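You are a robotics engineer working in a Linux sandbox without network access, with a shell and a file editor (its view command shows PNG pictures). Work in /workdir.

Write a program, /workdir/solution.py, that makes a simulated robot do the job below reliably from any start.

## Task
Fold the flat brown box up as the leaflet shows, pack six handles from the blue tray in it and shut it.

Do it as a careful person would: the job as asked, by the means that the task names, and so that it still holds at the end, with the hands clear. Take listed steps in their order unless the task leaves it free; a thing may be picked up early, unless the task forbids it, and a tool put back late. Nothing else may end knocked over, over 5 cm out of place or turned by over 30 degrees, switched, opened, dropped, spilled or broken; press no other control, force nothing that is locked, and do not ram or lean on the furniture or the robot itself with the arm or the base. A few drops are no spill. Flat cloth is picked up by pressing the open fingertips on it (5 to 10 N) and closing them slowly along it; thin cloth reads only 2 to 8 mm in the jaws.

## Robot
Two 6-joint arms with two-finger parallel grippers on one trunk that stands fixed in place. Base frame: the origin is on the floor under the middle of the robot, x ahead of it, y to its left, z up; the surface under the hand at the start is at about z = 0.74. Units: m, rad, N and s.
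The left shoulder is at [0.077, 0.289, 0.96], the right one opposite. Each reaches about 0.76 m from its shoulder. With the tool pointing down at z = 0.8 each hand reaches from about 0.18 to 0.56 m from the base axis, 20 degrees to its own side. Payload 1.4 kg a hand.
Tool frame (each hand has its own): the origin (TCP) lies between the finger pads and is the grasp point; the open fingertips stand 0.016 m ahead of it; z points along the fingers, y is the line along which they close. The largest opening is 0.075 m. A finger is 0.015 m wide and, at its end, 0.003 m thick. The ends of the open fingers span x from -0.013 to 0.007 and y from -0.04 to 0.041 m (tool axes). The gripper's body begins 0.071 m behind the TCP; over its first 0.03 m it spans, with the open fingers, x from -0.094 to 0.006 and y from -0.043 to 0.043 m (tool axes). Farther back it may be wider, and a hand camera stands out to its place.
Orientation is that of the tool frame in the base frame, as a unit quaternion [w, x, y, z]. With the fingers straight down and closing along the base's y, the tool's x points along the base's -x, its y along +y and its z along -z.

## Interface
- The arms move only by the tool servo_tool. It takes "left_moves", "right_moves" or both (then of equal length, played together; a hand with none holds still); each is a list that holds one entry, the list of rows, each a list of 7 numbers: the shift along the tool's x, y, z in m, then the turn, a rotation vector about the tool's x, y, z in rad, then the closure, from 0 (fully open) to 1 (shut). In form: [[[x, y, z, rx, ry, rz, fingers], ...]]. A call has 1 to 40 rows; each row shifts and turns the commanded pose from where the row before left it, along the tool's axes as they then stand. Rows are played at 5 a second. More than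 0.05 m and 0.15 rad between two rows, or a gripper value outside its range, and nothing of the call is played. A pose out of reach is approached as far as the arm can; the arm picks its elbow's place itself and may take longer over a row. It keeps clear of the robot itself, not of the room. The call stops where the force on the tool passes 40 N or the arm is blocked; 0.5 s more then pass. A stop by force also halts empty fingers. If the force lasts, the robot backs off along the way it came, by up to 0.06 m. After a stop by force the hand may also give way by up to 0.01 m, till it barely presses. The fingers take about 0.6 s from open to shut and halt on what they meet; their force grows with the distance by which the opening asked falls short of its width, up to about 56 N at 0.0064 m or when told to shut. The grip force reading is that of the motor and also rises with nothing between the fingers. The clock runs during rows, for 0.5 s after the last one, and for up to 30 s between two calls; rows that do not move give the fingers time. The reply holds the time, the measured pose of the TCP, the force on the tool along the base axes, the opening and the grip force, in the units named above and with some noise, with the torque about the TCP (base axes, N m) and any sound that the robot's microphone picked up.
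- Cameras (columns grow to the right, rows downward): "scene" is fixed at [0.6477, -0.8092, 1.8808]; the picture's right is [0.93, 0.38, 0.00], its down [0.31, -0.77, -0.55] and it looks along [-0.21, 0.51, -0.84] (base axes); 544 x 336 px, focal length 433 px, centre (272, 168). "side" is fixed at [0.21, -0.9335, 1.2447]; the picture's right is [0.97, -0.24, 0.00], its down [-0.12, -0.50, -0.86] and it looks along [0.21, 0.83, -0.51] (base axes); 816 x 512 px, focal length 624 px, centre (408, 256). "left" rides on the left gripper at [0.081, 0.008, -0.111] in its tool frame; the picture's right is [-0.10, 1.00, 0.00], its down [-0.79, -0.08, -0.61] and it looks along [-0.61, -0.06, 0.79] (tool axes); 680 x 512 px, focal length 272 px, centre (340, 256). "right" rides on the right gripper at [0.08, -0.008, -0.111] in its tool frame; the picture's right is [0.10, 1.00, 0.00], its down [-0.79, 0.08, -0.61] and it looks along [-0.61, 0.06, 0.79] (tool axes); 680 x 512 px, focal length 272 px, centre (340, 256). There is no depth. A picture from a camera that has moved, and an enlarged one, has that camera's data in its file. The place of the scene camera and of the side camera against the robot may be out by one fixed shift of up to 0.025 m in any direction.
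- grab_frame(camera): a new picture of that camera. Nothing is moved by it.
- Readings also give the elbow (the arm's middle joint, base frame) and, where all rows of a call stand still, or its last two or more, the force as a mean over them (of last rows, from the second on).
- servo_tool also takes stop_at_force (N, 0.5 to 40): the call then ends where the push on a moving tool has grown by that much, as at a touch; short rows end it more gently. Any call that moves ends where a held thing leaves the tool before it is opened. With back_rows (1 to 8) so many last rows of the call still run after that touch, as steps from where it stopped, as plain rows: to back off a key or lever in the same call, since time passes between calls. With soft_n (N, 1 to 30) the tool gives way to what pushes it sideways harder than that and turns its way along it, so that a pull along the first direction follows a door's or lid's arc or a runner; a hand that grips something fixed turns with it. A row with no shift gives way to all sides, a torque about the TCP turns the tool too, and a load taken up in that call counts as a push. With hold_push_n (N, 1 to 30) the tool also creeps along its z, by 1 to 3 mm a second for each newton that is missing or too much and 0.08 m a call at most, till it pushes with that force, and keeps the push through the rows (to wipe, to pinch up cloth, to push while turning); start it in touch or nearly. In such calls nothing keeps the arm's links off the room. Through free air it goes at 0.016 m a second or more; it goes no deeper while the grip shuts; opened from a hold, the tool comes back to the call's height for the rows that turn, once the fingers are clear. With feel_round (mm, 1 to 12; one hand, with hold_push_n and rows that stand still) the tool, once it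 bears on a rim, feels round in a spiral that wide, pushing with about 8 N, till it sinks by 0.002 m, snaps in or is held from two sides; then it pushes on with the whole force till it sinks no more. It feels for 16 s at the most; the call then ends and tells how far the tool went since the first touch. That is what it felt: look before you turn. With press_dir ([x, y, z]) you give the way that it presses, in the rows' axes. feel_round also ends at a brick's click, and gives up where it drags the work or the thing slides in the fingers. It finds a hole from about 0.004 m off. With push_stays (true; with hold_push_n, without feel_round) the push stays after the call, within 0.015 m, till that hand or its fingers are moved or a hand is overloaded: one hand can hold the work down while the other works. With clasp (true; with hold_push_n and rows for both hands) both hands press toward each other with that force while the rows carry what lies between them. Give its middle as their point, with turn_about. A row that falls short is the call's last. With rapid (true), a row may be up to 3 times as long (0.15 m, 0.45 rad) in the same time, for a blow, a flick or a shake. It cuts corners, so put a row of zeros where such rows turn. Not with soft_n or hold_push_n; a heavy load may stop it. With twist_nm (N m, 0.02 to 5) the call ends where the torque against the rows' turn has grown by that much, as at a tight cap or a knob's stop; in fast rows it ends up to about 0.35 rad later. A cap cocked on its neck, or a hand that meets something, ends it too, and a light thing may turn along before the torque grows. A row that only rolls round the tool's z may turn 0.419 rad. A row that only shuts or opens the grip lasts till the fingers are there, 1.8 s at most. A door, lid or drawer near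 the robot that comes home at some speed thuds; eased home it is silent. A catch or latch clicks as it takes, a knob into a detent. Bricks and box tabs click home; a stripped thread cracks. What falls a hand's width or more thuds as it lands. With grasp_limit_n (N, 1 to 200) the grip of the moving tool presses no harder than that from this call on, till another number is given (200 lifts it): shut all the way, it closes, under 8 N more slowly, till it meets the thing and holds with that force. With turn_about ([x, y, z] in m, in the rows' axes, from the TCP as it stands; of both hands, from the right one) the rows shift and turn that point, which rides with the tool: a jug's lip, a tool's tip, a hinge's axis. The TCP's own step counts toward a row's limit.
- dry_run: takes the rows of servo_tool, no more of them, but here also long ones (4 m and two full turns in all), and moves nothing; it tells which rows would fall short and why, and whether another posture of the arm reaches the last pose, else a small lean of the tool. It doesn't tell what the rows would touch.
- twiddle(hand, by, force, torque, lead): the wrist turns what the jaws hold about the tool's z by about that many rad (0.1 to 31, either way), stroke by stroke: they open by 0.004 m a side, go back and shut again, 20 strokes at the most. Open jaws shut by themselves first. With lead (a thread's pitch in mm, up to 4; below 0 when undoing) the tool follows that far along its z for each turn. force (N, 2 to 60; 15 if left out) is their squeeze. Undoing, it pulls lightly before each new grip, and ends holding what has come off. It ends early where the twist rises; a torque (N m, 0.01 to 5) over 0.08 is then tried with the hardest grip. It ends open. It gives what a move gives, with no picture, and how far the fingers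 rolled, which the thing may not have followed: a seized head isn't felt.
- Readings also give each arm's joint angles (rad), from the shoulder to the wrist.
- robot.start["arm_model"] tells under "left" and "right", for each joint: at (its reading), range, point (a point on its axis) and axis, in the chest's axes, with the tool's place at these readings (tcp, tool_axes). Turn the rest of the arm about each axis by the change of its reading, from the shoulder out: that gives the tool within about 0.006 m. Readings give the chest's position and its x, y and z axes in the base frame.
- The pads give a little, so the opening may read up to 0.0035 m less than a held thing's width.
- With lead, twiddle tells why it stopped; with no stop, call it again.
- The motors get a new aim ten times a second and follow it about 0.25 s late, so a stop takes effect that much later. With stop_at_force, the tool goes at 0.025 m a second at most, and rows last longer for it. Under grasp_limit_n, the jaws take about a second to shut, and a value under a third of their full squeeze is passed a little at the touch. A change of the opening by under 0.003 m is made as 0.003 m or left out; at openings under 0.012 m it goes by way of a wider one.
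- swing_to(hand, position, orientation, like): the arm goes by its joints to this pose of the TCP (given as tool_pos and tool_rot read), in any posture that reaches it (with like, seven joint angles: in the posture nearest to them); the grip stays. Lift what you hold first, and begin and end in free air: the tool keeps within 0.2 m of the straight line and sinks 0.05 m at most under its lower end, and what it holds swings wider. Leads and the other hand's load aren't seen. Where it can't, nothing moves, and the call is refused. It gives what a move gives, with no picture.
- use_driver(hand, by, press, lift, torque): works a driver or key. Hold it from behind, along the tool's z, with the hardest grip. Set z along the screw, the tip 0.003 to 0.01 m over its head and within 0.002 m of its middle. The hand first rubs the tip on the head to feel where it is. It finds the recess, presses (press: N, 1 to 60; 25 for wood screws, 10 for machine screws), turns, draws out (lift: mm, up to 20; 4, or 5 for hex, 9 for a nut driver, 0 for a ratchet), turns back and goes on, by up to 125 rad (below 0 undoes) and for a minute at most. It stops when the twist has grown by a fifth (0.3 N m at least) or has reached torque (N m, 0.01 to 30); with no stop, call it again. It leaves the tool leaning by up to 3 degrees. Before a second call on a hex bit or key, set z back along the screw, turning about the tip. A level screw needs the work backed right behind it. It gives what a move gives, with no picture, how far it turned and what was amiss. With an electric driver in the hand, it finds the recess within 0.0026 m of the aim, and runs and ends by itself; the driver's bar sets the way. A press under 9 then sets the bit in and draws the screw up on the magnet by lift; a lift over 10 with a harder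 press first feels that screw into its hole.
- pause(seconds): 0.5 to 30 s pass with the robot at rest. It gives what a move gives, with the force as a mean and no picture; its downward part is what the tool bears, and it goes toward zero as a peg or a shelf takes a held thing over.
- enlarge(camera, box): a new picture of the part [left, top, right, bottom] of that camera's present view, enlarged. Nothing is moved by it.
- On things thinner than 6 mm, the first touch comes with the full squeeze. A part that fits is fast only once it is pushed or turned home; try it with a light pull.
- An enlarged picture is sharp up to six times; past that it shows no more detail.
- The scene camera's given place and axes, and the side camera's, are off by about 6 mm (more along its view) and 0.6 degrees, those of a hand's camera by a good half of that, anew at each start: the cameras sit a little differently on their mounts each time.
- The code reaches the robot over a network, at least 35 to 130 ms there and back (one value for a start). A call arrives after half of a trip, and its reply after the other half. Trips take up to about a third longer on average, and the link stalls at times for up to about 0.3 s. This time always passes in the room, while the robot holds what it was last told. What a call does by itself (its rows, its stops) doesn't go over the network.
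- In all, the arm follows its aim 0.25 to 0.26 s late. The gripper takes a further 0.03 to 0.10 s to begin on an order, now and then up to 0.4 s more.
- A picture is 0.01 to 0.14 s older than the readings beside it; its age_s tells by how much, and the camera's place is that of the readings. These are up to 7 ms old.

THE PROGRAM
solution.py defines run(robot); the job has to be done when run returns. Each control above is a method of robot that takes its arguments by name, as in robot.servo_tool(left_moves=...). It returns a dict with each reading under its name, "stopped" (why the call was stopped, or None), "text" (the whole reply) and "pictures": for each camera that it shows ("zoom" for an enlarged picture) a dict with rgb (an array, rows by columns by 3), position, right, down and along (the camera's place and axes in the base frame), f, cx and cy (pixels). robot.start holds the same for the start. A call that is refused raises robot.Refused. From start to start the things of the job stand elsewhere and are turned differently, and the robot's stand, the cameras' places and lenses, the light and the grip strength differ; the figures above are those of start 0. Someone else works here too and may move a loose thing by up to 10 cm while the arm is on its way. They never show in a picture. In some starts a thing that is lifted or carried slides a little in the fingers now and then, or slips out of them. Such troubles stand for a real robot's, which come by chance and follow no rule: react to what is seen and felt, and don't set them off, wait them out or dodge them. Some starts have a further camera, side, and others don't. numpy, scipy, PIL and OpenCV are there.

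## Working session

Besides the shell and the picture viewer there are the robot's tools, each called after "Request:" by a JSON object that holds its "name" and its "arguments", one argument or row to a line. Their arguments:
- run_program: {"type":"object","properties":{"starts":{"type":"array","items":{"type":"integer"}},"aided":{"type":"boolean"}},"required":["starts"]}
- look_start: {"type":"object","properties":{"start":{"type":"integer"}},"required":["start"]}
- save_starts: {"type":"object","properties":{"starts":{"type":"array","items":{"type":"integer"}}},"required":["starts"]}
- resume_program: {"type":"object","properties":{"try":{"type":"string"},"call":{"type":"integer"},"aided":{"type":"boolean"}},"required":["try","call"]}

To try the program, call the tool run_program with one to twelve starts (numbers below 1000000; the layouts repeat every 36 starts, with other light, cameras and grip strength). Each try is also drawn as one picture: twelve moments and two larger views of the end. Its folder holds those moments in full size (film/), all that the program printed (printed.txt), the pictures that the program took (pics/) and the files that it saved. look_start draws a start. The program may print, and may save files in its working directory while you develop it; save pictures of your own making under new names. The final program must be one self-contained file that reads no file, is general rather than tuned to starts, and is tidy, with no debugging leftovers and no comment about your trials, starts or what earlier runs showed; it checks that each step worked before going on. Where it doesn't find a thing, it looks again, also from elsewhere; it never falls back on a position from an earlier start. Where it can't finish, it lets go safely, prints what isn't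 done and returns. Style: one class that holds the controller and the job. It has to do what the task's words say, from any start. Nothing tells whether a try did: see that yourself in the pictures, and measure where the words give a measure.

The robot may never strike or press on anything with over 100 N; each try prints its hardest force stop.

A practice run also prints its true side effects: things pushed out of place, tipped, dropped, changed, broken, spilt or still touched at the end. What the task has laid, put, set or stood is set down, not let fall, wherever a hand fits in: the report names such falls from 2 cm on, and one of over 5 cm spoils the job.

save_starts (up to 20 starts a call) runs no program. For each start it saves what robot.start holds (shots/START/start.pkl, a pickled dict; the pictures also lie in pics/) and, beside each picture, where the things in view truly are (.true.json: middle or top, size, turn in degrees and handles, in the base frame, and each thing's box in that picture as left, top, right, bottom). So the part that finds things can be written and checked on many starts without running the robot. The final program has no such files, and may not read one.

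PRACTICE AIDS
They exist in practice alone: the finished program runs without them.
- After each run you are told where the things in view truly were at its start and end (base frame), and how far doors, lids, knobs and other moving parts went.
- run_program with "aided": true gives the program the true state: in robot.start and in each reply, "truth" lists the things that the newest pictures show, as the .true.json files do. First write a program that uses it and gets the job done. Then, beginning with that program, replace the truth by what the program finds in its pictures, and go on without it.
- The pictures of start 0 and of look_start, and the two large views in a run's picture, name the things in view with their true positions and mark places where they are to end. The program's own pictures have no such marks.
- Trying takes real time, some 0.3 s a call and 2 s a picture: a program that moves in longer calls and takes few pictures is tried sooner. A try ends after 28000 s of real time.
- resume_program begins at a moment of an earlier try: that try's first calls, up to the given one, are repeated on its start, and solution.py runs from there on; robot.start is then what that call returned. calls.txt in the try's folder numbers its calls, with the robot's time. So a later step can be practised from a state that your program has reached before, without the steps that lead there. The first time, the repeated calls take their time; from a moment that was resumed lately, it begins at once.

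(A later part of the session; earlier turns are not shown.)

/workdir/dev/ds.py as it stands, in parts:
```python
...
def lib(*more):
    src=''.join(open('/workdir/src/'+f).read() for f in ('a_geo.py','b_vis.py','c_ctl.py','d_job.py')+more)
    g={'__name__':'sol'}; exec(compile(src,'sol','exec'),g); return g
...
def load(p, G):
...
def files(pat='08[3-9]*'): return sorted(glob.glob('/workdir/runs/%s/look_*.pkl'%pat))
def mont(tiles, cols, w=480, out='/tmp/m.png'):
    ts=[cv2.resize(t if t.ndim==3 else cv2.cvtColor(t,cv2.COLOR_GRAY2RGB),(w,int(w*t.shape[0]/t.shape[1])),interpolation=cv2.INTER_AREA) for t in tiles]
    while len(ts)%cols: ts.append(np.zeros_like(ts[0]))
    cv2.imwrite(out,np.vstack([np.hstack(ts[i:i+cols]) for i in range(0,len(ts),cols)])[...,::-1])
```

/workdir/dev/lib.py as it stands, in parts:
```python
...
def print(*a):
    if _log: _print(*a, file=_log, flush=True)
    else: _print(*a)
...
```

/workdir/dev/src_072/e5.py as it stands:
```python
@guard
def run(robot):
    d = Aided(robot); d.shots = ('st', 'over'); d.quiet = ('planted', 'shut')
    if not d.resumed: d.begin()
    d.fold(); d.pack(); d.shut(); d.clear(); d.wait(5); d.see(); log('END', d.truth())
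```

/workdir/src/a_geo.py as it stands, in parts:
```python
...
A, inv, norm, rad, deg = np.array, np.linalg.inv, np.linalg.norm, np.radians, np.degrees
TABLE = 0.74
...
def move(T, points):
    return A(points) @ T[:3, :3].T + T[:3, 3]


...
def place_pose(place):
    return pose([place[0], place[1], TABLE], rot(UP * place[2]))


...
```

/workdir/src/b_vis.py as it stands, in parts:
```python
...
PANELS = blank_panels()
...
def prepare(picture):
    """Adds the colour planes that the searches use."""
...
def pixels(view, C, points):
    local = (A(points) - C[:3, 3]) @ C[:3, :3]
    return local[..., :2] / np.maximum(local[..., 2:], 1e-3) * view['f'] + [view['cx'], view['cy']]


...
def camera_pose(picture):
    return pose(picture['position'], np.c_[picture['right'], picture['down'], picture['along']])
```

```bash
cd /workdir; sed -n 330,620p src/d_job.py
```

```text
        x, z = behind((48.2, 6.8, 45), (front, rim, inner), 25, -40)
        tip, _, width = jaws(-12, 62, -20, 52) if curled else jaws(x + 14, z - 2, -40, x + 14)
        self.approach('left', pose(mm(0, 0 if curled else 20, 40)) @ tip, width)
        self.look('left')
        self.press_on('right', self.grasp['right'], [0, 0, -19])
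        self.settle('left', tip)
        if curled:
            for key, inward in (((-20, 58, -22, 36), 1.5), ((-27, 55, -26, 20), 2.5), ((-31, 52, -29, 9), 3.5)):
                self.follow('left', *jaws(*key), A([0, -inward, -1]), grasp_limit_n=50)
        else:
            for angle in (*np.arange(front + 6, 84, 15), 90):
                self.push_front(stance, angle, max(rim, 9), max(inner, 7), 25, np.interp(angle, [20, 90], [-42, -36]), 1.5)
            for _ in range(2):
                self.push_front(stance, 90, max(rim, 25), max(inner, 10), 23, -36, 5.5)
        for x, z, roll, outer, inward, down in ROLL_OVER[4 * curled:]:
            self.follow('left', *jaws(x, z, roll, outer), A([0, -inward, -down]), 7, grasp_limit_n=50)
        self.note('st', 'left')
        self.extra['left'][:2] = 0
        self.follow('left', *jaws(*ROLL_OVER[-1][:4]), A([0, -1.5, -8.5]), 4)
        self.let_go('right')
        self.park('right')
        self.note('save')
        self.lock_front(stance)

    def lock_front(self, stance):
        """Squeezes the doubled front wall and eases off in turn, till its tabs click into their slots."""
        jaws = lambda x, z, roll, outer: self.fingers_at('front', stance, x, z, roll, (outer - x) / np.cos(rad(roll)))
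        for x, z, roll, outer, down in SQUEEZE:
            self.follow('left', *jaws(x, z, roll, outer), A([0, -1, -down]), 4, grasp_limit_n=50)
        self.note('st', 'left')
        upright = jaws(-3.4, 9, 0, -3.4)[0]
        for width in (20, 15, *[13] * 10):
            self.state[-3:-1] += self.B[:2, 1] * (self.tip('left')[1, 3] - upright[1, 3])
            self.go('left', self.aim('left', upright, [0, 0, -1]), width=width, rest=2)
            self.note('eased', 'left', width)
            self.grip('left', 0, rest=3, grasp_limit_n=200)
            self.note('st', 'left', self.clicks)
            if self.clicks:
                break
        self.let_go('left')
        self.doubt(4, 2)
        self.angles.update(front=90, rim=80, inner=100)
        self.look('left', ['front', 'rim', 'inner'])
        self.note('off', 'left')

    # ------------------------------------------------------------ the lid

    def push_lid(self, stance, length, back, lid, short, roll, force):
        """One step with the shut fingers behind the lid, short of a point that lies this far along it."""
        if np.isscalar(force):
            force = force * A([0, np.sin(rad(back + lid)), np.cos(rad(back + lid))])
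        self.follow('right', *self.fingers_at('back', stance, *behind((48.2, length), (back, lid), short, roll), roll), A(force))

    def lid_reaches(self):
        return [self.reach('right', 'back', (0,), (0, -12, 12), ((258, 8, -42), (115, 130, -62), (55, 30, -62), (2, 42, -42)), checked=1, force=(0, 5, 0)),
                self.hold_reach('left', ('front',), (0,), (0, -12, 12, -24, 24), force=(0, -2, -18))]

    def raise_lid(self):
        """The left hand tips the box, so that the right one gets under the lid and can fold it up with the back wall."""
        pushing, holding = self.lid_reaches()
        self.arrange(LID_STATION, swept=[(0, -343), (0, 95)])
        stance, wall = self.choose_both(pushing, holding)
        at = lambda x, z, roll=-42: self.fingers_at('back', stance, x, z, roll)
        self.approach('right', raised(at(258, 8)[0], 50), 0)
        self.look('right')
        self.hold(holding, wall)
        self.settle('right', at(258, 8)[0])
        self.go('left', self.aim('left', raised(turn_about(mm(0, 78, 0), [-rad(7), 0, 0]) @ self.grasp['left'], 1)), rest=1)
        self.go('right', *[self.aim('right', at(x, 7)[0]) for x in (243, 228, 212)])
        self.press_on('left', self.grasp['left'], [0, -2, -18])
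        self.note('st', 'right')
        for step in ((7, 7, 20, -42, 1), (12, 12, 32, -46, 1), (16, 20, 48, -52, 1), (19, 30, 62, -58, 1), (21, 40, 74, -62, 1), (22, 48, 84, -62, 1),
                     (20, 54, 103, -62, 1), (18, 56, 123, -62, 1.8), (16, 56, 143, -62, 2.5), (16, 52, 162, -62, 3)):
            self.push_lid(stance, 181.7, *step)
        self.note('st', 'right')
        self.stand_back_wall(stance)
        self.note('st', 'right')
        self.go('right', *[self.aim('right', at(x, z, -50)[0]) for x, z in ((20, 40), (55, 42), (110, 60), (170, 90), (215, 120))])
        self.let_go('left')
        self.angles.update(back=38, lid=10)
        self.look('left', ['back', 'lid'])
        self.note('off', 'left')

    def stand_back_wall(self, stance):
        for x, z, roll, inward, up in STAND_UP:
            self.follow('right', *self.fingers_at('back', stance, x, z, roll), A([0, inward, up]))

    def astride(self, stance, lid):
        """One fingertip backs the upright back wall, and the other one holds the lid at an angle."""
        x, z = behind((48.2, np.interp(lid, (30, 66), (62, 56))), (90, lid), 0, -100)
        return self.fingers_at('back', stance, x + 1, z + 1, -deg(np.arctan2(z - 38.5, 0.4 - x)), np.hypot(z - 38.5, 0.4 - x))

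    def lower_lid(self, stance, lid, ahead, down):
        """One step with the lid, which is pressed down while the back wall is pushed ahead. Gives how far the hand has yielded."""
        tip, at, width = self.astride(stance, lid)
        self.follow('right', tip, at, width, A([0, ahead, -down]), 2.5, A([*at[:2], 0.04]))
        return move(self.tip('right') @ inv(tip), 2 * tip[:3, 3] - at)[1] - (2 * tip[:3, 3] - at)[1]

    def on_flap(self, stance, lid, flap, length, off=0, shift=0):
        """The shut fingertips on the flap's outside, this far from its crease."""
        x, z = behind((48.2, 142.3, length), (90, lid, flap), 0, -100) + off * A([np.sin(rad(90 + lid + flap)), -np.cos(rad(90 + lid + flap))])
        return self.fingers_at('front', stance, -153 - x + 1.5 + shift * 1000, max(z, 55), -55)

    def shut_reaches(self):
        keys = ((165, 85, -60), (47, 34, -60), (1, 38, -42), (-37, 98, -58, 72), (-69, 54, -13, 72))
        return [self.reach('right', 'back', (0,), (0, -12, 12), keys, checked=1, force=(0, 6, -4)),
                self.reach('left', 'front', (0,), (0, -12, 12, -22, 22), ((-5, 53, -48), (25, 135, -55), (-20, 100, -55), (-13, 58, -55)),
                           card=self.card(NAMES), force=(0, -6, -3))]

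    def shut_lid(self):
        """The right hand folds the lid down, while the left one holds the box and then tucks the flap in."""
        self.crease_flap()
        self.arrange(LID_STATION)
        stance, side = self.choose_both(*self.shut_reaches())
        self.park('right')
        rim = lambda x, z, roll=-48: self.fingers_at('front', side, x, z, roll)[0]
        self.approach('left', raised(rim(-4, 53), 45), 0)
        self.look('left')
        self.settle('left', rim(-4, 62))
        self.press_on('left', rim(-4, 53), [0, 0, -14])
        self.note('pinned', 'left')
        behind_lid = lambda x, z: self.fingers_at('back', stance, x, z, -60)[0]
        self.approach('right', behind_lid(165, 85), 0)
        self.go('right', *[self.aim('right', behind_lid(x, z)) for x, z in ((120, 58), (85, 40), (60, 32))], rest=1)
        self.stand_back_wall(stance)
        self.note('st', 'right')
        self.extra['right'] = np.zeros(3)
        for step in ((30, 2.5, 0.5), (41, 1.3, 1.5), (51, 0.8, 2.2), (58, 0.6, 2.5)):
            self.lower_lid(stance, *step)
        self.note('st', 'right')
        self.go('left', *[self.aim('left', tip) for tip in (rim(-2, 58), rim(35, 64), rim(45, 120, -55))], rest=1)
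        self.angles.update(back=90, lid=58)
        for _ in range(4):
            self.doubt(4, 1.5)
            self.look('left', ['back', 'lid', 'flap'])
            self.note('st', 'right', round(self.angles['back']), round(self.angles['lid']))
            if self.angles['back'] + self.angles['lid'] > 152:
                break
            for lid in (min(self.angles['lid'] + 7, 66), 66):
                self.lower_lid(stance, lid, 0.5, 2.7)
        self.note('save')
        self.tuck_flap(stance, side)

    def tuck_flap(self, stance, side):
        rim = lambda x, z: self.aim('left', self.fingers_at('front', side, x, z, -55)[0])
        start, rest = self.angles['back'] + self.angles['lid'] - 90, self.angles['flap']
        shift = -0.048 * np.cos(rad(self.angles['back']))
        self.settle('left', self.on_flap(side, start, rest, 25, 16, shift)[0])
        self.note('st', 'left')
        bending = [(start, flap) for flap in (*np.arange(rest + 2, 100, 13), 106)]
        for lid, flap in bending + [(lid, 106 - (lid - 66) / 3) for lid in (start, *np.arange(start + 3, 77, 3.5), 79, 80)]:
            tip, at, _ = self.on_flap(side, lid, min(flap, 106), 25, 0, shift)
            force = min(0.15 * (flap - rest), 6.5) * unit(mm(0, -76.5, 49.6) - at) - 0.8 * UP
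            self.follow('left', tip, at, 0, force, 3)
            yielded = self.lower_lid(stance, lid + 3 * (flap > 100), 0.8 - 0.9 * force[1], 2 + (flap > 100))
            shift = yielded if flap > rest + 20 else shift
            self.note('st', 'left', round(lid), round(flap), round(shift * 1000))
        self.note('save')
        self.lower_lid(stance, 80, 4.5, 3.5)
        self.go('left', self.aim('left', self.tip('left') @ pose(mm(0, 0, -4))), rest=1)
        self.lower_lid(stance, 82, 2, 4.5)
        self.go('left', rim(10, 66), rim(30, 100), rest=1)
        self.note('st', 'right')
        for step in ((86, 2, 5), (89, 2, 5.5), (90, 2, 5.5)):
            self.lower_lid(stance, *step)
            self.note('st', 'right')
        self.note('save')
        self.go('right', self.aim('right', self.tip('right')), self.aim('right', pose(mm(0, -6, 8)) @ self.tip('right')))
        self.note('st', 'right')
        self.lift_off('right', 140)
        self.doubt(5, 2)
        self.angles.update(back=88, lid=92, flap=87)
        self.look('right', ['back', 'lid', 'flap'])
        self.note('off', 'right')

    # ------------------------------------------------------------ the handles

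    def over_handle(self, centre, heading, pitch):
        """The tip pose (box frame) that holds a handle at this place and heading (base frame)."""
        R = rot(UP * heading) @ rot([0, -rad(pitch), 0]) @ axes(-UP, [-1, 0, 0])
        return inv(self.B) @ pose(centre, R) @ pose([0, 0, 0.004])

    def pick_reach(self, hand, handle):
        ways = [(handle[3] + np.pi * k, turn, pitch) for k in (-1, 0, 1) for turn in (0, -12, 12) for pitch in (0, 12, 24, 35, 43)]
        tip = lambda way: self.over_handle(handle[:3], way[0] + rad(way[1]), way[2])
        return Reach(hand, ways, lambda way: [tip(way), raised(tip(way), 55)], lambda way: way[2] / 400 + abs(way[1]) / 300, self.card())

    def put_reach(self, hand, slot, pitches):
        tip = lambda pitch: self.over_handle(move(self.B, mm(*slot, 17.5)), self.state[-1], pitch)
        return Reach(hand, pitches, lambda pitch: [tip(pitch), raised(tip(pitch), 60)], lambda pitch: abs(pitch - pitches[0]) / 200, self.card())

    def pack_handle(self, handle, slot):
        """Takes a handle and lays it down at its place in the box. Gives the hand that did it."""
        pitches = lambda pitch: [pitch] + [p for p in (pitch - 12, pitch + 12) if -1 < p < 37]
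        plans = []
        for hand in HANDS:
            reach = self.pick_reach(hand, handle)
            for pitch in (0, 12, 24, 35, 43):
                take = self.rate(reach._replace(options=[way for way in reach.options if way[2] == pitch]), 0)[0]
                put = self.rate(self.put_reach(hand, slot, pitches(pitch)), 0)[0]
                plans.append((take.worth + put.worth + 0.03 * (hand == 'left'), hand, take.option, put.option, take[3:], put[3:]))
        _, hand, way, pitch, *rooms = max(plans, key=lambda plan: plan[0])
        self.note('plan', None, hand, np.round(handle, 3), slot, way[1:], pitch, np.round(rooms, 3).ravel())
        self.park(HANDS[hand == 'left'])
        grasp = lambda: self.over_handle(handle[:3], way[0] + rad(way[1]), way[2])
        self.approach(hand, raised(grasp(), 55) @ pose(mm(0, 0, -15)), 60)
        near = [found for found in self.see_handles(hand) if norm(found[:2] - handle[:2]) < 0.03]
        if not near:
            return hand
        turn = (near[0][3] - handle[3] + np.pi / 2) % np.pi - np.pi / 2
        handle, way = near[0], (way[0] + turn, *way[1:])
        inside = (abs(move(inv(self.B), handle[:3])[:2]) < [0.085, 0.075]).all()
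        self.grip(hand, 38 if inside else 56)
        self.settle(hand, raised(grasp(), 26))
        self.settle(hand, grasp())
        self.grip(hand, 0, grasp_limit_n=25)
        self.note('took', hand)
        holding = lambda: 22 < self.gap(hand) < 33
        if holding():
            lay = self.put_reach(hand, slot, [pitch]).poses
            self.lift_off(hand, 30)
            self.approach(hand, lay(pitch)[1], 0, TABLE + 0.085)
            self.look(hand)
        if holding():
            self.settle(hand, raised(lay(pitch)[0], 34))
            self.go(hand, *[self.aim(hand, raised(lay(pitch)[0], z)) for z in (24, 15, 8, 4, 0, -3)], rest=1)
            self.note('put', hand)
        self.grip(hand, 34, rest=1)
        self.lift_off(hand, 60)
        return hand

    def pack(self):
        hand, loose = 'left', []
        for _ in range(16):
            stowed, astray = self.contents(hand)
            if len(stowed) >= 6:
                return
            loose = loose or self.search_handles()
            slot = max(SLOTS, key=lambda slot: min([0.028] + [norm(move(self.B, mm(*slot, 0))[:2] - found[:2]) for found in stowed]))
            self.arrange(LID_STATION)
            hand = self.pack_handle(astray[0] if astray else loose.pop(0), slot)
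            self.note('save')
        raise Unfinished('not all six handles are in the box')

    # ------------------------------------------------------------ the job

    def repeat(self, failure, tries, done, step, *arguments):
        """Does a step until it shows as done; where the box is not as expected, lets go and looks for it first."""
        while not done():
            tries -= 1
            if tries < 0:
                raise Unfinished(failure)
            try:
                step(*arguments)
            except Lost as trouble:
                self.note('lost', None, trouble)
                self.shunned.update(self.chosen)
                self.clear()
                self.find_box()
            self.note('save')
        self.shunned.clear()

    def clear(self):
        """Lets go of the box, with the hand that holds it last, and takes both hands away."""
        for leave in (lambda hand: self.tip(hand)[2, 3] < 0.11 and self.let_go(hand, 80), self.park):
            for hand in sorted(HANDS, key=lambda hand: hand == self.holder) * 2:
                try:
                    leave(hand)
                except Lost:
                    self.note('lost', None, 'while clearing')

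    def fold(self):
        up = lambda name, angle: lambda: self.angles[name] > angle
        for name in ('near side', 'far side'):
            self.repeat('the %s does not stay up' % name, 8, up(name, 78), self.fold_side, name)
        for name in EARS:
            self.repeat('the %s does not stay in' % name, 5, up(name, 84), self.fold_ear, name)
        self.repeat('the front wall is not raised', 4, up('front', 30), self.raise_front)
        self.repeat('the front wall is not locked', 5, lambda: self.angles['front'] > 80 and self.clicks, self.roll_front)
        self.repeat('the back wall is not raised', 4, up('back', 25), self.raise_lid)
        for name in ('far wing', 'near wing'):
            self.repeat('the %s does not stay in' % name, 6, up(name, 86), self.fold_wing, name)
        self.crease_flap()

    def crease_flap(self):
        self.repeat('the flap is not creased', 4, lambda: self.angles['flap'] > 42, self.fold_flap)

    def shut(self):
        self.repeat('the lid is not shut', 5, lambda: self.angles['back'] + self.angles['lid'] > 173, self.shut_lid)
```

```bash
cd /workdir; cat src/x_dev.py; cat src/e5.py src/e6.py; cat dev/ds.py; cat dev/t.sh dev/l.sh dev/ed.py; ls dev; ls runs | tail -30
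```

```text
import os, pickle, builtins, time, traceback
np.set_printoptions(precision=4, suppress=True, linewidth=200)
_log = open('log.txt', 'w')
def log(*a): builtins.print(*a, file=_log, flush=True)
TN = {'front wall':'front','wall top':'rim','inner wall':'inner','back wall':'back','lid':'lid','lid flap':'flap','left side':'far side','right side':'near side','left front ear':'far front ear','right front ear':'near front ear','left back ear':'far back ear','right back ear':'near back ear','left lid wing':'far wing','right lid wing':'near wing'}
NT = {v: k for k, v in TN.items()}
short = lambda k: ''.join(w[0] for w in k.split()) if ' ' in k else k
class Spy:
    def __init__(s, robot): s.r = robot; s.start = robot.start; s.Refused = robot.Refused; s.things = {}; s.handles = []; s.fresh = set(); s.n = 0; s.take(robot.start)
    def take(s, r):
        for t in r.get('truth') or []: s.things[t['name'].replace('flat brown box', 'B').strip()] = t
        fresh = {t['name'].replace('flat brown box', 'B').strip() for t in r.get('truth') or []}
        if 'B lid' in fresh and 'B back wall' not in fresh and 'B' in s.things and s.things['B']['tilt'] < 2:
            p = move(inv(place_pose(s.place())), s.things['B lid']['pivot'])
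            s.things['B back wall'] = dict(now=round(float(deg(np.arctan2(p[2] - 0.0012, -p[1] - 0.0765))), 1))
        if fresh: s.fresh = fresh
        if r.get('truth'): s.handles = [t for t in r['truth'] if t['name'] == 'handle']
        odd = [l for l in r.get('text','').split('\n') if not l.startswith(('left_','right_','clock','chest')) and 'joints allow' not in l and 'stops so far' not in l and l.strip()]
        if odd and 'left_tool_pos' in r and s.n: log('   NOTE', s.n, ' | '.join(odd)[:170])
        return r
    def __getattr__(s, name):
        def call(**kw):
            r = getattr(s.r, name)(**kw); s.n += 1
            return s.take(r)
        return call
    def angles(s): return {n: s.things.get('B '+k, {}).get('now', 0.) for k, n in TN.items()}
    def place(s): b = s.things['B']; return A([b['centre'][0], b['centre'][1], rad(b['yaw'] % 360 - 180)])
def ck_time(p):
    n = re.search(r'ck_(\d+)', p).group(1)
    return [float(l.split()[1]) for l in open(os.path.dirname(p) + '/calls.txt') if l.split()[0] == n][0]
class Dev(BoxPacker):
    shots = (); quiet = (); cam = 'scene'; size = 0.35; dump = True
    def __init__(s, robot):
        spy = Spy(robot); resumed = spy.start.get('clock', 1) > 0
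        if 'left_tool_pos' not in spy.start: spy.start = spy.pause(seconds=0.5)
        super().__init__(spy); s.cams = {}; s.shown = {}; s.resumed = resumed; s.t0 = time.time()
        if resumed:
            d = pickle.load(open(min(open('/workdir/dev/resume.txt').read().split(), key=lambda p: abs(ck_time(p) - spy.start['clock'])), 'rb')); spy.things = d.pop('things') | spy.things; spy.n += d.pop('n')
            for k, v in d.items(): setattr(s, k, v)
    KEEP = 'clicks holder command width trim local angles mount state cover grasp extra free table_edge'.split()
    def save(s):
        pickle.dump({k: getattr(s, k) for k in s.KEEP if hasattr(s, k)} | dict(things=s.robot.things, n=s.robot.n), open('ck_%d.pkl' % s.robot.n, 'wb'))
        log('-- ck', s.robot.n, 'real %.0f' % (time.time() - s.t0))
    def see(s, P=(0, 0, 20), size=None, cam=None):
        size, cam = size or s.size, cam or s.cam
        if cam not in s.cams: s.cams[cam] = s.robot.start.get('pictures', {}).get(cam) or s.robot.grab_frame(camera=cam)['pictures'][cam]
        c = s.cams[cam]; P = move(s.B, A(P) / 1000); u, v = pixels(c, camera_pose(c), P); w = size * c['f'] / ((P - c['position']) @ c['along']) / 2
        H, W = c['rgb'].shape[:2]; hh = w * H / W; u = np.clip(u, w, W - w); v = np.clip(v, hh, H - hh)
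        s.robot.enlarge(camera=cam, box=[int(b) for b in (u - w, v - hh, u + w, v + hh)])
    def note(s, tag, hand=None, *words):
        if tag == 'save': return s.save()
        if tag == 'survey': cv2.imwrite("map_%d.png" % s.robot.n, np.uint8(np.clip(128 + s.free[::-1, ::-1] * 3000, 0, 255) * (s.free[::-1, ::-1] > 0)))
        if tag in s.quiet: return
        if tag == 'choose' or hand not in HANDS: return log('  ', tag, hand or '', *words)
        if tag in s.shots: s.see(s.tip(hand)[:3, 3] * 1000)
        T = s.tip(hand); w = s.gap(hand); e = T[:3, 1] * w / 2; p = T[:3, 3] * 1000; r = lambda v: ' '.join('%.0f' % a for a in v)
        F = s.B[:3, :3].T @ A(s.reading[hand + '_wrist_force'])
        log('%-7s' % tag, hand[0], '#%d' % s.robot.n, *words, '[%s|%s]' % (r(p - e), r(p + e)) if w > 1 else '[%s]' % r(p), 'F', r(F), 'gap %.1f g %.0f' % (w, s.reading[hand + '_grasp_force']) if w > 1 else '',
            s.truth() if tag in s.shots or tag == 'off' else '')
    def truth(s):
        if 'B' not in s.robot.things: return ''
        p = s.robot.place(); now = s.robot.angles(); old, s.shown = s.shown, {k: v if abs(v - s.shown.get(k, 0)) > 1.5 else s.shown.get(k, 0) for k, v in now.items()}
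        return 'box %.0f %.0f %.0f t%.0f ' % (p[0] * 1000, p[1] * 1000, deg(p[2]), s.robot.things['B']['tilt']) + ' '.join('%s=%.0f' % (short(k), v) for k, v in now.items() if abs(v - old.get(k, 0)) > 1.5)
    def record(s, kind, hand, view, **more):
        if s.dump: pickle.dump(dict(kind=kind, hand=hand, picture={k: view[k] for k in 'position right down along f cx cy'.split()}, png=cv2.imencode('.png', view['rgb'])[1], reading={k: v for k, v in s.reading.items() if k not in ('pictures', 'truth')},
                    mount=s.mount, state=s.state, cover=s.cover, angles=s.angles, things=s.robot.things, fresh=s.robot.fresh, handles=s.robot.handles, **more), open('look_%04d.pkl' % s.robot.n, 'wb'))
def guard(f):
    def run(robot):
        try: f(robot)
        except Unfinished as e: log('UNFINISHED', e)
        except Exception: log(traceback.format_exc())
    return run
class Aided(Dev):
    def look(s, hand, hinges=(), rough=False):
        view = s.picture(hand)
        if 'B' not in s.robot.fresh or any('B ' + NT[h] not in s.robot.fresh for h in hinges):
            fresh = s.robot.fresh; s.robot.grab_frame(camera='scene'); s.robot.fresh |= fresh
        s.record('look', hand, view, hinges=hinges, rough=rough); p = s.robot.place()
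        far = norm(p[:2] - s.state[-3:-1])
        if far > 0.012 or abs(p[2] - s.state[-1]) > 0.05: s.doubt(10, 4); log('   jump', np.round((p - s.state[-3:]) * [1000, 1000, 57])); s.state[-3:] = p
        if far > 0.03: raise Lost
        f = s.fit(hand, view, s.state[-3:], s.robot.angles(), {n: 1.0 for n in HINGES}, (30, 20, 12, 8, 5, 3, 3) if rough else (12, 8, 5, 3, 3))
        if f is None or f['share'] < 0.35: log('   BAD LOOK', f and f['share']); s.angles = s.robot.angles(); return
        s.accept(hand, f)
    def find_box(s):
        s.robot.grab_frame(camera='scene'); s.doubt(5, 2); s.state[-3:] = s.robot.place(); s.angles = s.robot.angles()
        s.approach('right', pose(mm(0, 0, 150), axes(-UP, [-1, 0, 0])), 75); s.look('right', rough=True)
    def known(s): return [A([*t['centre'], rad((t['yaw'] + 180) % 180 - 90)]) for t in s.robot.handles]
    def see_handles(s, hand):
        view = s.picture(hand); s.record('handles', hand, view); off = np.r_[s.state[-3:-1] - s.robot.place()[:2], 0, 0]
        return [h + off for h in s.known()]
    def inside(s, h): return (abs(move(inv(s.B), h[:3])[:2]) < [0.085, 0.075]).all()
    def contents(s, hand):
        s.park(HANDS[hand == 'left'])
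        s.approach(hand, pose(mm(25, 0, 105), rot([0, -rad(15), 0]) @ axes(-UP, [-1, 0, 0])), 75); s.look(hand)
        H = [h for h in s.see_handles(hand) if s.inside(h)]; log('   inside', *[np.round(np.r_[move(inv(s.B), h[:3]) * 1000, deg(h[3] - s.state[-1])]) for h in H])
        return H, []
    def search_handles(s):
        s.park('right'); s.overlook('left', 0.42, 0.12, 15)
        return sorted([h for h in s.see_handles('left') if not s.inside(h)], key=lambda h: h[0])
    def begin(s):
        s.start_estimate(s.robot.place(), [0.002, 0.002, 0.01]); s.park('left'); s.calibrate(); s.survey(); s.save()
@guard
def run(robot):
    d = Aided(robot); d.shots = ('over',); d.quiet = ('planted', 'shut', 'follow', 'eased')
    if not d.resumed: d.begin()
    d.fold(); d.pack(); d.shut(); d.clear(); d.wait(5); d.see(); log('END', d.truth())
@guard
def run(robot):
    d = Aided(robot); d.shots = ('st', 'over'); d.quiet = ('planted', 'shut')
    d.shut_lid(); d.clear(); d.wait(5); d.see(); log('END', d.truth())
import sys, os, glob, pickle, numpy as np, cv2
os.environ['OMP_NUM_THREADS']='1'
def lib(*more):
    src=''.join(open('/workdir/src/'+f).read() for f in ('a_geo.py','b_vis.py','c_ctl.py','d_job.py')+more)
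    g={'__name__':'sol'}; exec(compile(src,'sol','exec'),g); return g
TN = {'front wall':'front','wall top':'rim','inner wall':'inner','back wall':'back','lid':'lid','lid flap':'flap','left side':'far side','right side':'near side','left front ear':'far front ear','right front ear':'near front ear','left back ear':'far back ear','right back ear':'near back ear','left lid wing':'far wing','right lid wing':'near wing'}
def load(p, G):
    d=pickle.load(open(p,'rb')); d['path']=p
    d['pic']=dict(d['picture'], rgb=cv2.imdecode(d['png'],1))
    d['true']={n: d['things'].get('B '+k,{}).get('now',0.) for k,n in TN.items()}
    d['isfresh']={n: 'B '+k in d['fresh'] for k,n in TN.items()}
    b=d['things']['B']; d['place']=np.array([b['centre'][0],b['centre'][1],np.radians(b['yaw']%360-180)])
    s=G['BoxPacker'].__new__(G['BoxPacker']); s.reading=d['reading']; s.mount=d['mount']; s.state=d['state'].copy(); s.cover=d['cover'].copy(); s.angles=dict(d['angles'])
    s.local={h:np.zeros(6) for h in ('left','right')}; d['s']=s
    return d
def files(pat='08[3-9]*'): return sorted(glob.glob('/workdir/runs/%s/look_*.pkl'%pat))
def mont(tiles, cols, w=480, out='/tmp/m.png'):
    ts=[cv2.resize(t if t.ndim==3 else cv2.cvtColor(t,cv2.COLOR_GRAY2RGB),(w,int(w*t.shape[0]/t.shape[1])),interpolation=cv2.INTER_AREA) for t in tiles]
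    while len(ts)%cols: ts.append(np.zeros_like(ts[0]))
    cv2.imwrite(out,np.vstack([np.hstack(ts[i:i+cols]) for i in range(0,len(ts),cols)])[...,::-1])
#!/bin/bash
# t.sh run start [from-call] : the log without the routine lines
f=$(ls -d /workdir/runs/$1*_start$2 | tail -1)/log.txt
awk -v n=${3:-0} '{ if (match($0, /#[0-9]+/)) c=substr($0,RSTART+1,RLENGTH-1)+0; if (c>=n) print }' $f | grep -v -E "^-- ck|survey|^st |^pinned|^hold|^pinch|^over|^took|^put|plan |${4:-choose}" | sed -E 's/np.float64//g; s/out of reach, approached as far as the arm can: row [0-9]+//; s/; the commanded pose.*//; s/\[[-0-9 |]+\] F [-0-9]+ [-0-9]+ [-0-9]+ (gap [0-9.]+ g [0-9]+)? ?//' | cut -c1-${W:-150}
#!/bin/bash
# l.sh start-glob 'exclude pattern' [width] [run]: compact logs
cd /workdir; N=${4:-$(ls runs | tail -1 | cut -c1-3)}; for r in runs/${N}_start$1; do echo "== $r"; grep -Ev "${2:-zzz}" $r/log.txt | sed 's/np.float64//g; s/np.int64//g; s/ *$//; s/; the commanded pose.*//; s/, approached as far as the arm can//' | uniq | cut -c1-${3:-140}; done
def sub(path, old, new, n=1):
    path='/workdir/src/'+{'a':'a_geo.py','b':'b_vis.py','c':'c_ctl.py','d':'d_job.py','x':'x_dev.py'}.get(path,path)
    s=open(path).read(); assert s.count(old)==n,(path,old,s.count(old)); open(path,'w').write(s.replace(old,new))
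def between(path, start, end, new):
    path='/workdir/src/'+{'a':'a_geo.py','b':'b_vis.py','c':'c_ctl.py','d':'d_job.py','x':'x_dev.py'}.get(path,path)
    s=open(path).read(); assert s.count(start)==1,(start,s.count(start)); i=s.index(start); j=s.index(end,i+1) if end else len(s); open(path,'w').write(s[:i]+new+s[j:])
b.sh
body.pkl
cal.py
col.py
ds.py
e1.py
e2.py
e3.py
e4.py
e5.py
e6.py
e7.py
e8.py
e9.py
ed.py
ex.py
f1.py
f2.py
f3.py
f4.py
feas.py
feas2.py
feas3.py
l.sh
last.sh
lay.pkl
lay.py
layouts.json
lib.py
logs.sh
maps.py
mock.py
mont.py
off.py
prim.py
reach.py
reach2.py
resume.txt
rig.py
src_064
src_071
src_072
src_old
st_5_ajar.pkl
st_5_closing.pkl
st_5_ears.pkl
st_5_front.pkl
st_5_leftcal.pkl
st_5_lid45.pkl
st_5_lidfree.pkl
st_5_lidup.pkl
st_5_pinned.pkl
st_5_pressed.pkl
st_5_sides.pkl
st_5_slid.pkl
st_5_under.pkl
st_5_walled.pkl
st_5_wings.pkl
t.sh
top.py
tru.py
trueB.pkl
util.py
v1.py
vis.py
vis0.py
065_start5
066_start5
067_start0
067_start11
067_start14
067_start3
068_start5
069_start0
069_start11
069_start14
069_start3
070_start14
071_start14
072_start1
072_start11
072_start3
073_start11
074_start0
075_start11
076_start11
077_start11
078_start11
079_start11
080_start11
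081_start11
082_start11
083_start0
083_start19
083_start3
083_start5
```

```bash
cd /workdir/dev; cat > v2.py <<'E'
from ds import *
import collections
G=lib(); c=collections.Counter()
for p in files('0[78]*'):
    d=pickle.load(open(p,'rb'))
    c[(p.split('/')[3], d.get('kind'))]+=1
print(c)
for p in files('083_start3'):
    d=load(p,G)
    print(p[-8:-4], d['kind'], d['hand'][0], d.get('rough') and 'R' or '', [(h, round(d['angles'][h]), round(d['true'][h]), d['isfresh'][h]) for h in d.get('hinges',())], np.round((d['place']-d['state'][-3:])*[1000,1000,57.3]), np.round(np.sqrt(np.diag(d['cover'])[-3:])*[1000,1000,57.3]))
E
python3 v2.py | sed 's/True/T/g; s/False/F/g; s/[()'"'"',]//g' | cut -c1-140 | head -120
```

```text
Counter{083_start3 look: 81 083_start0 look: 73 083_start19 look: 61 072_start1 look: 49 072_start11 look: 47 083_start5 look: 45 072_start3
0003 look r R [] [0. 0. 0.] [2. 2. 1.]
0005 look r R [] [-0. -0.  0.] [2. 2. 1.]
0007 look r R [] [-0. -0.  0.] [2. 2. 1.]
0010 look l R [] [-0. -0.  0.] [2. 2. 1.]
0012 look l R [] [ 0. -0. -0.] [2. 2. 0.]
0024 look r  [near side 0 0 T] [ 0. -0. -0.] [2. 2. 0.]
0031 look r  [near side 0 15 T] [ 0. -0. -0.] [3. 3. 2.]
0037 look r  [near side 15 15 T] [ 1. -1. -0.] [2. 2. 1.]
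0042 look r  [near side 65 50 T] [7. 1. 2.] [4. 4. 2.]
0056 look r  [near side 82 82 T] [2. 2. 2.] [4. 4. 2.]
0067 look r  [near side 83 82 T] [ 1. -1.  0.] [2. 2. 1.]
0079 look r R [] [-3. -0.  0.] [7. 7. 3.]
0081 look r  [far side 0 0 T] [ 0.  0. -0.] [2. 2. 1.]
0088 look r  [far side 0 12 T] [-4.  1.  1.] [4. 4. 2.]
0095 look r  [far side 12 12 T] [-2.  1.  1.] [2. 2. 1.]
0099 look r  [far side 65 48 T] [-4. -1. -0.] [4. 4. 2.]
0113 look r  [far side 82 82 T] [ 0. -1. -1.] [4. 4. 2.]
0119 look r  [far side 83 82 T far front ear 0 -1 T] [ 0. -3. -0.] [2. 2. 1.]
0132 look r  [far side 83 82 T far front ear 92 84 T] [ 9. -4.  4.] [4. 4. 2.]
0138 look r  [far side 83 82 T far front ear 84 84 T] [ 1. -0.  0.] [2. 2. 1.]
0150 look r  [far side 83 82 T far front ear 92 92 T] [-0. -0. -0.] [4. 4. 2.]
0157 look r  [far side 83 82 T far back ear -1 -1 T] [ 0. -0.  0.] [2. 2. 1.]
0170 look r  [far side 82 82 T far back ear 92 85 T] [-1.  0. -0.] [4. 4. 2.]
0177 look r  [near side 82 82 T near back ear 0 0 T] [-1. -0. -0.] [2. 2. 1.]
0192 look r  [near side 81 82 T near back ear 92 92 T] [-0. -0.  1.] [4. 4. 2.]
0200 look r  [near side 81 82 T near front ear 0 0 T] [0. 1. 1.] [2. 2. 1.]
0213 look r  [near side 82 82 T near front ear 92 92 T] [0. 1. 1.] [4. 4. 2.]
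0224 look r  [far side 82 82 T] [0. 0. 1.] [2. 2. 1.]
0230 look l  [] [ 0.  1. -0.] [2. 2. 0.]
0247 look l  [front 49 42 T rim 0 1 T inner 0 1 T] [-1. -2.  1.] [4. 4. 2.]
0259 look r  [far side 83 83 T] [-2. -1.  0.] [2. 2. 1.]
0270 look r R [] [-1. -2.  0.] [7. 7. 3.]
0272 look r  [near side 83 82 T] [-2. -1.  0.] [2. 2. 1.]
0278 look l  [] [-1. -1.  0.] [2. 2. 0.]
0315 look l  [front 90 90 T rim 80 81 T inner 100 98 T] [-1. -0.  0.] [6. 6. 3.]
0327 look r  [far side 89 89 T] [-1.  1.  1.] [2. 2. 1.]
0338 look r R [] [-1. -0.  0.] [7. 7. 3.]
0340 look r  [] [-1. -1. -0.] [2. 2. 1.]
0342 look l  [front 90 90 T] [-2. -1. -0.] [2. 2. 0.]
0376 look l  [back 38 90 F lid 10 23 F] [3. 1. 1.] [4. 4. 2.]
0383 look r R [] [0. 0. 0.] [5. 5. 2.]
0392 look r  [back 39 39 F lid 21 22 F far wing 0 0 T] [ 0. -1.  0.] [2. 2. 0.]
0405 look r  [back 39 39 T lid 22 22 T far wing 68 68 T] [ 1. -2.  0.] [4. 4. 2.]
0413 look r  [back 39 39 F lid 22 22 F far wing 69 68 T] [ 0. -1.  0.] [2. 2. 1.]
0427 look r  [back 39 40 T lid 21 20 T far wing 88 88 T] [-1. -0.  0.] [4. 4. 2.]
0435 look r  [back 39 40 F lid 20 20 F near wing 0 0 T] [-0. -1.  1.] [2. 2. 0.]
0447 look r  [back 39 35 T lid 21 22 T near wing 49 50 T] [-1. -1.  1.] [4. 4. 2.]
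0457 look r  [back 35 35 F lid 22 22 F near wing 50 50 T] [-2. -0.  1.] [2. 2. 0.]
0469 look r  [back 35 35 T lid 21 22 T near wing 88 88 T] [-3. -1.  1.] [4. 4. 2.]
0478 look r  [back 35 33 F lid 21 19 F flap -12 -11 T] [-1. -0.  1.] [2. 2. 0.]
0491 look r  [back 34 31 T lid 19 22 T flap 56 56 T] [-2. -1.  0.] [4. 4. 2.]
0494 look l  [] [-1. -0.  0.] [2. 2. 0.]
0495 handles l  [] [-2. -0.  0.] [2. 2. 0.]
0498 handles l  [] [-2. -0.  0.] [2. 2. 0.]
0501 handles r  [] [-2. -0.  0.] [2. 2. 0.]
0509 look r  [] [-2. -0.  0.] [2. 2. 0.]
0515 look r  [] [-1.  1.  1.] [2. 2. 0.]
0516 handles r  [] [-1.  1.  0.] [2. 2. 0.]
0518 handles r  [] [-1.  1.  0.] [2. 2. 0.]
0526 look r  [] [-1.  1.  0.] [2. 2. 0.]
0533 look r  [] [-1.  1.  1.] [2. 2. 0.]
0534 handles r  [] [-1.  1.  1.] [2. 2. 0.]
0536 handles r  [] [-1.  1.  1.] [2. 2. 0.]
0545 look r  [] [-1.  1.  1.] [2. 2. 0.]
0551 look r  [] [-1.  1.  1.] [2. 2. 0.]
0552 handles r  [] [-1.  1.  1.] [2. 2. 0.]
0555 handles l  [] [-1.  1.  1.] [2. 2. 0.]
0564 look l  [] [-1.  1.  1.] [2. 2. 0.]
0571 look l  [] [-1.  1.  1.] [2. 2. 0.]
0572 handles l  [] [-1.  1.  0.] [2. 2. 0.]
0574 handles l  [] [-1.  1.  0.] [2. 2. 0.]
0582 look l  [] [-1.  1.  0.] [2. 2. 0.]
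0589 look l  [] [-1.  1.  1.] [2. 2. 0.]
0590 handles l  [] [-1.  0.  0.] [2. 2. 0.]
0592 handles l  [] [-1.  0.  0.] [2. 2. 0.]
0602 look l  [] [-1.  0.  0.] [2. 2. 0.]
0610 look l  [] [-1.  1.  0.] [2. 2. 0.]
0611 handles l  [] [-1.  1.  0.] [2. 2. 0.]
0613 look l  [] [-1.  1.  0.] [2. 2. 0.]
0632 look l  [back 90 90 T lid 58 50 T flap 56 56 T] [5. 8. 3.] [4. 4. 2.]
0635 look l  [back 91 90 T lid 50 53 T flap 56 56 T] [ 8. 13.  3.] [5. 5. 2.]
0638 look l  [back 91 90 T lid 53 57 T flap 56 56 T] [ 5. 10.  3.] [5. 5. 2.]
0641 look l  [back 92 90 T lid 57 54 T flap 56 56 T] [ 3. 12.  1.] [5. 5. 2.]
0683 look r  [back 88 66 F lid 92 46 T flap 87 -3 T] [ 9. 22.  2.] [5. 5. 2.]
0692 look r R [] [0. 0. 0.] [6. 6. 2.]
0701 look r  [back 49 48 F lid 37 37 F flap 1 1 T] [-2. -0.  0.] [2. 2. 0.]
0718 look r R [] [0. 0. 0.] [5. 5. 2.]
0736 look r  [back 38 38 F lid 31 31 F flap 29 29 T] [-2.  1.  1.] [2. 2. 0.]
0749 look r R [] [0. 0. 0.] [5. 5. 2.]
0767 look r  [back 18 18 F lid 29 29 F flap 38 37 T] [-3.  1.  0.] [2. 2. 0.]
0780 look r  [back 18 17 T lid 29 30 T flap 56 55 T] [-2.  3.  0.] [4. 4. 2.]
0783 look l  [] [-1.  1. -0.] [3. 2. 0.]
0802 look l  [back 90 83 T lid 58 64 T flap 55 55 T] [0. 4. 1.] [5. 4. 2.]
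0805 look l  [back 83 87 T lid 64 69 T flap 55 55 T] [-0.  1.  1.] [5. 5. 2.]
0840 look r  [back 88 87 F lid 92 92 T flap 87 87 T] [-0.  3.  1.] [6. 5. 2.]
```

```bash
cd /workdir/dev; cat > v3.py <<'E'
from ds import *
G=lib()
t=[]
for a in sys.argv[2:]:
    r,ns=a.split(':')
    for n in ns.split(','):
        d=load('/workdir/runs/%s/look_%04d.pkl'%(r,int(n)),G); im=d['pic']['rgb'].copy()
        cv2.putText(im,n,(5,30),0,1,(255,0,0),2); t.append(im)
mont(t,int(sys.argv[1]),w=1600//int(sys.argv[1]))
E
python3 v3.py 4 083_start3:31,42,56,132,170,247,315,376,405,469,491,509,632,683,840,611
```

```text
(no output)
```

View /tmp/m.png

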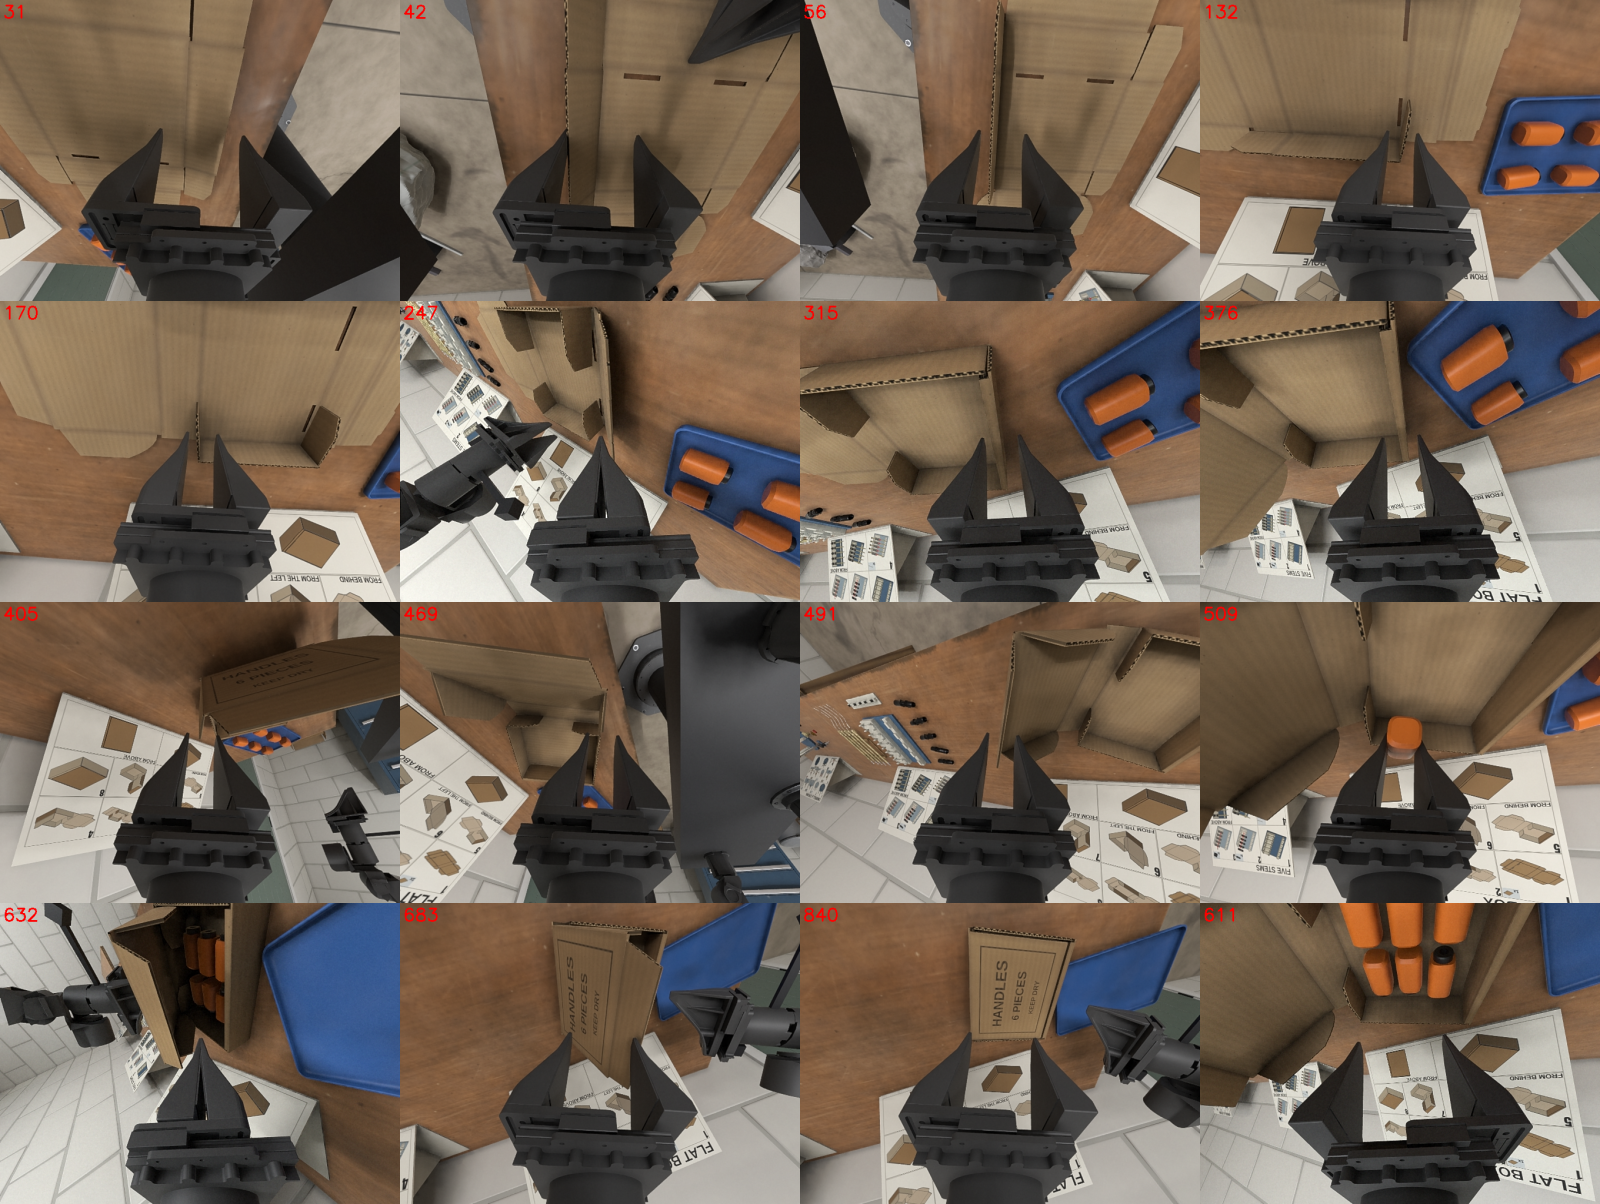

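```bash
cd /workdir/dev; cat > v4.py <<'E'
from ds import *
import json
G=lib(); globals().update({k:v for k,v in G.items() if not k.startswith('__')})
print(os.listdir('/workdir/shots/0'), os.listdir('/workdir/shots/0/pics'))
for st in range(20):
    S=pickle.load(open('/workdir/shots/%d/start.pkl'%st,'rb'))
    tr=json.load(open(glob.glob('/workdir/shots/%d/pics/*scene.true.json'%st)[0])); tr=tr if isinstance(tr,list) else tr['things']
    b=[t for t in tr if t['name']=='flat brown box'][0]; B=place_pose([b['centre'][0],b['centre'][1],rad(b['yaw']%360-180)])
    out=[]
    for cam in ('left','right'):
        v=prepare(S['pictures'][cam]); C=camera_pose(v); m=np.zeros((512,680),np.uint8)
        for n,p in PANELS.items(): cv2.fillConvexPoly(m,np.int32(pixels(v,C,move(B,p['corners']))),1)
        k=np.ones((25,25),np.uint8); i=(cv2.erode(m,k)>0)&v['brown']; 
        yy,xx=np.mgrid[:512,:680]; ray=np.stack([(xx-340)/v['f'],(yy-256)/v['f'],np.ones_like(xx)],-1)@C[:3,:3].T; X=C[0,3]+ray[...,0]*(TABLE-C[2,3])/ray[...,2]
        o=(cv2.dilate(m,k)==0)&v['brown']&(X>0.37)&(X<0.7)&(ray[...,2]<0)
        h=cv2.GaussianBlur(v['hue'],(0,0),1.5); q=lambda a,mm_: np.round(np.percentile(a[mm_],[5,50,95])*100).astype(int) if mm_.sum()>200 else '-'
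        out+=['|',q(h,i),q(h,o),'w',q(v['warmth'],i),q(v['warmth'],o)]
    print(st,*out)
E
python3 v4.py
```

```text
['start.pkl', 'pics'] ['000_scene.png', '000_left.json', '000_left.png', '000_side.true.json', '000_scene.json', '000_scene.true.json', '000_right.true.json', '000_right.png', '000_left.true.json', '000_side.json', '000_right.json', '000_side.png']
0 | [ 6  9 11] [-34  -5  -2] w [32 34 37] [34 46 49] | [-5  3  5] [-13  -7  -1] w [39 41 50] [31 52 54]
1 | [7 8 9] [-32   0  12] w [38 39 42] [22 46 52] | [3 6 7] [-13  -6   6] w [38 39 42] [23 50 53]
2 | [1 3 5] [-51  -6   1] w [30 32 34] [27 43 62] | [3 5 6] [-27  -6  -4] w [28 30 32] [38 43 62]
3 | [ 8  9 10] [-44  -3   6] w [33 35 38] [26 44 49] | [4 6 8] [-43  -6   2] w [36 37 39] [35 48 51]
4 | [-7  5  6] [-42  -8   1] w [34 36 48] [33 47 50] | [4 7 8] [-10  -6  -1] w [31 33 36] [36 45 48]
5 | [2 6 7] [-47  -7   2] w [33 35 38] [34 47 50] | [3 5 6] [-19  -6   6] w [39 41 43] [25 51 54]
6 | - [-32  -6   2] w - [27 46 51] | [5 7 9] [-7 -5 -4] w [33 35 37] [42 47 49]
7 | [2 5 7] [-52  -8  -1] w [29 31 34] [31 44 53] | [1 3 5] [-14  -8   0] w [31 33 35] [35 45 47]
8 | [2 3 4] [-26  -1   4] w [41 43 44] [26 32 55] | [1 3 3] [-10  -7   1] w [42 44 45] [27 53 56]
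9 | - [-42  -4   3] w - [27 43 61] | [2 5 7] [-13  -6  -1] w [32 35 37] [34 45 48]
10 | [12 15 16] [-41  -1  11] w [32 34 36] [31 46 53] | [14 16 17] [-7  2 10] w [34 36 38] [36 47 50]
11 | [ 7 10 12] [-4  3 17] w [41 43 44] [25 47 55] | [5 7 9] [-7 -4 10] w [40 42 43] [26 52 55]
12 | [2 5 6] [-18  -7   6] w [36 39 41] [22 48 52] | [5 7 9] [-11  -5  -4] w [33 35 37] [37 46 49]
13 | [3 5 7] [-7 -4 10] w [39 41 43] [23 46 53] | [3 5 8] [-8 -5  1] w [37 39 41] [30 49 52]
14 | [5 7 9] [-9 -2 10] w [35 37 40] [23 44 50] | [ 8 10 11] [-4 -2 14] w [36 38 41] [23 49 52]
15 | [-1  6  9] [-47  -7   4] w [30 33 39] [31 43 47] | [ 8 11 12] [-15  -3   0] w [31 33 36] [35 45 47]
16 | [-8 -6 -5] [-19  -9  19] w [50 51 53] [27 39 62] | [5 8 9] [-25  -5  -3] w [34 36 37] [38 47 50]
17 | [6 7 8] [-35  -5  -2] w [32 33 36] [36 45 48] | [5 7 7] [-8 -4 -2] w [35 37 39] [37 48 51]
18 | [7 8 9] [-13  -3  13] w [38 39 41] [23 50 53] | [-3  8  9] [-10  -4   3] w [36 37 49] [34 49 52]
19 | [4 7 8] [-27   7  12] w [25 40 42] [23 27 53] | [5 6 7] [-21  -4   8] w [39 40 42] [24 50 53]
```

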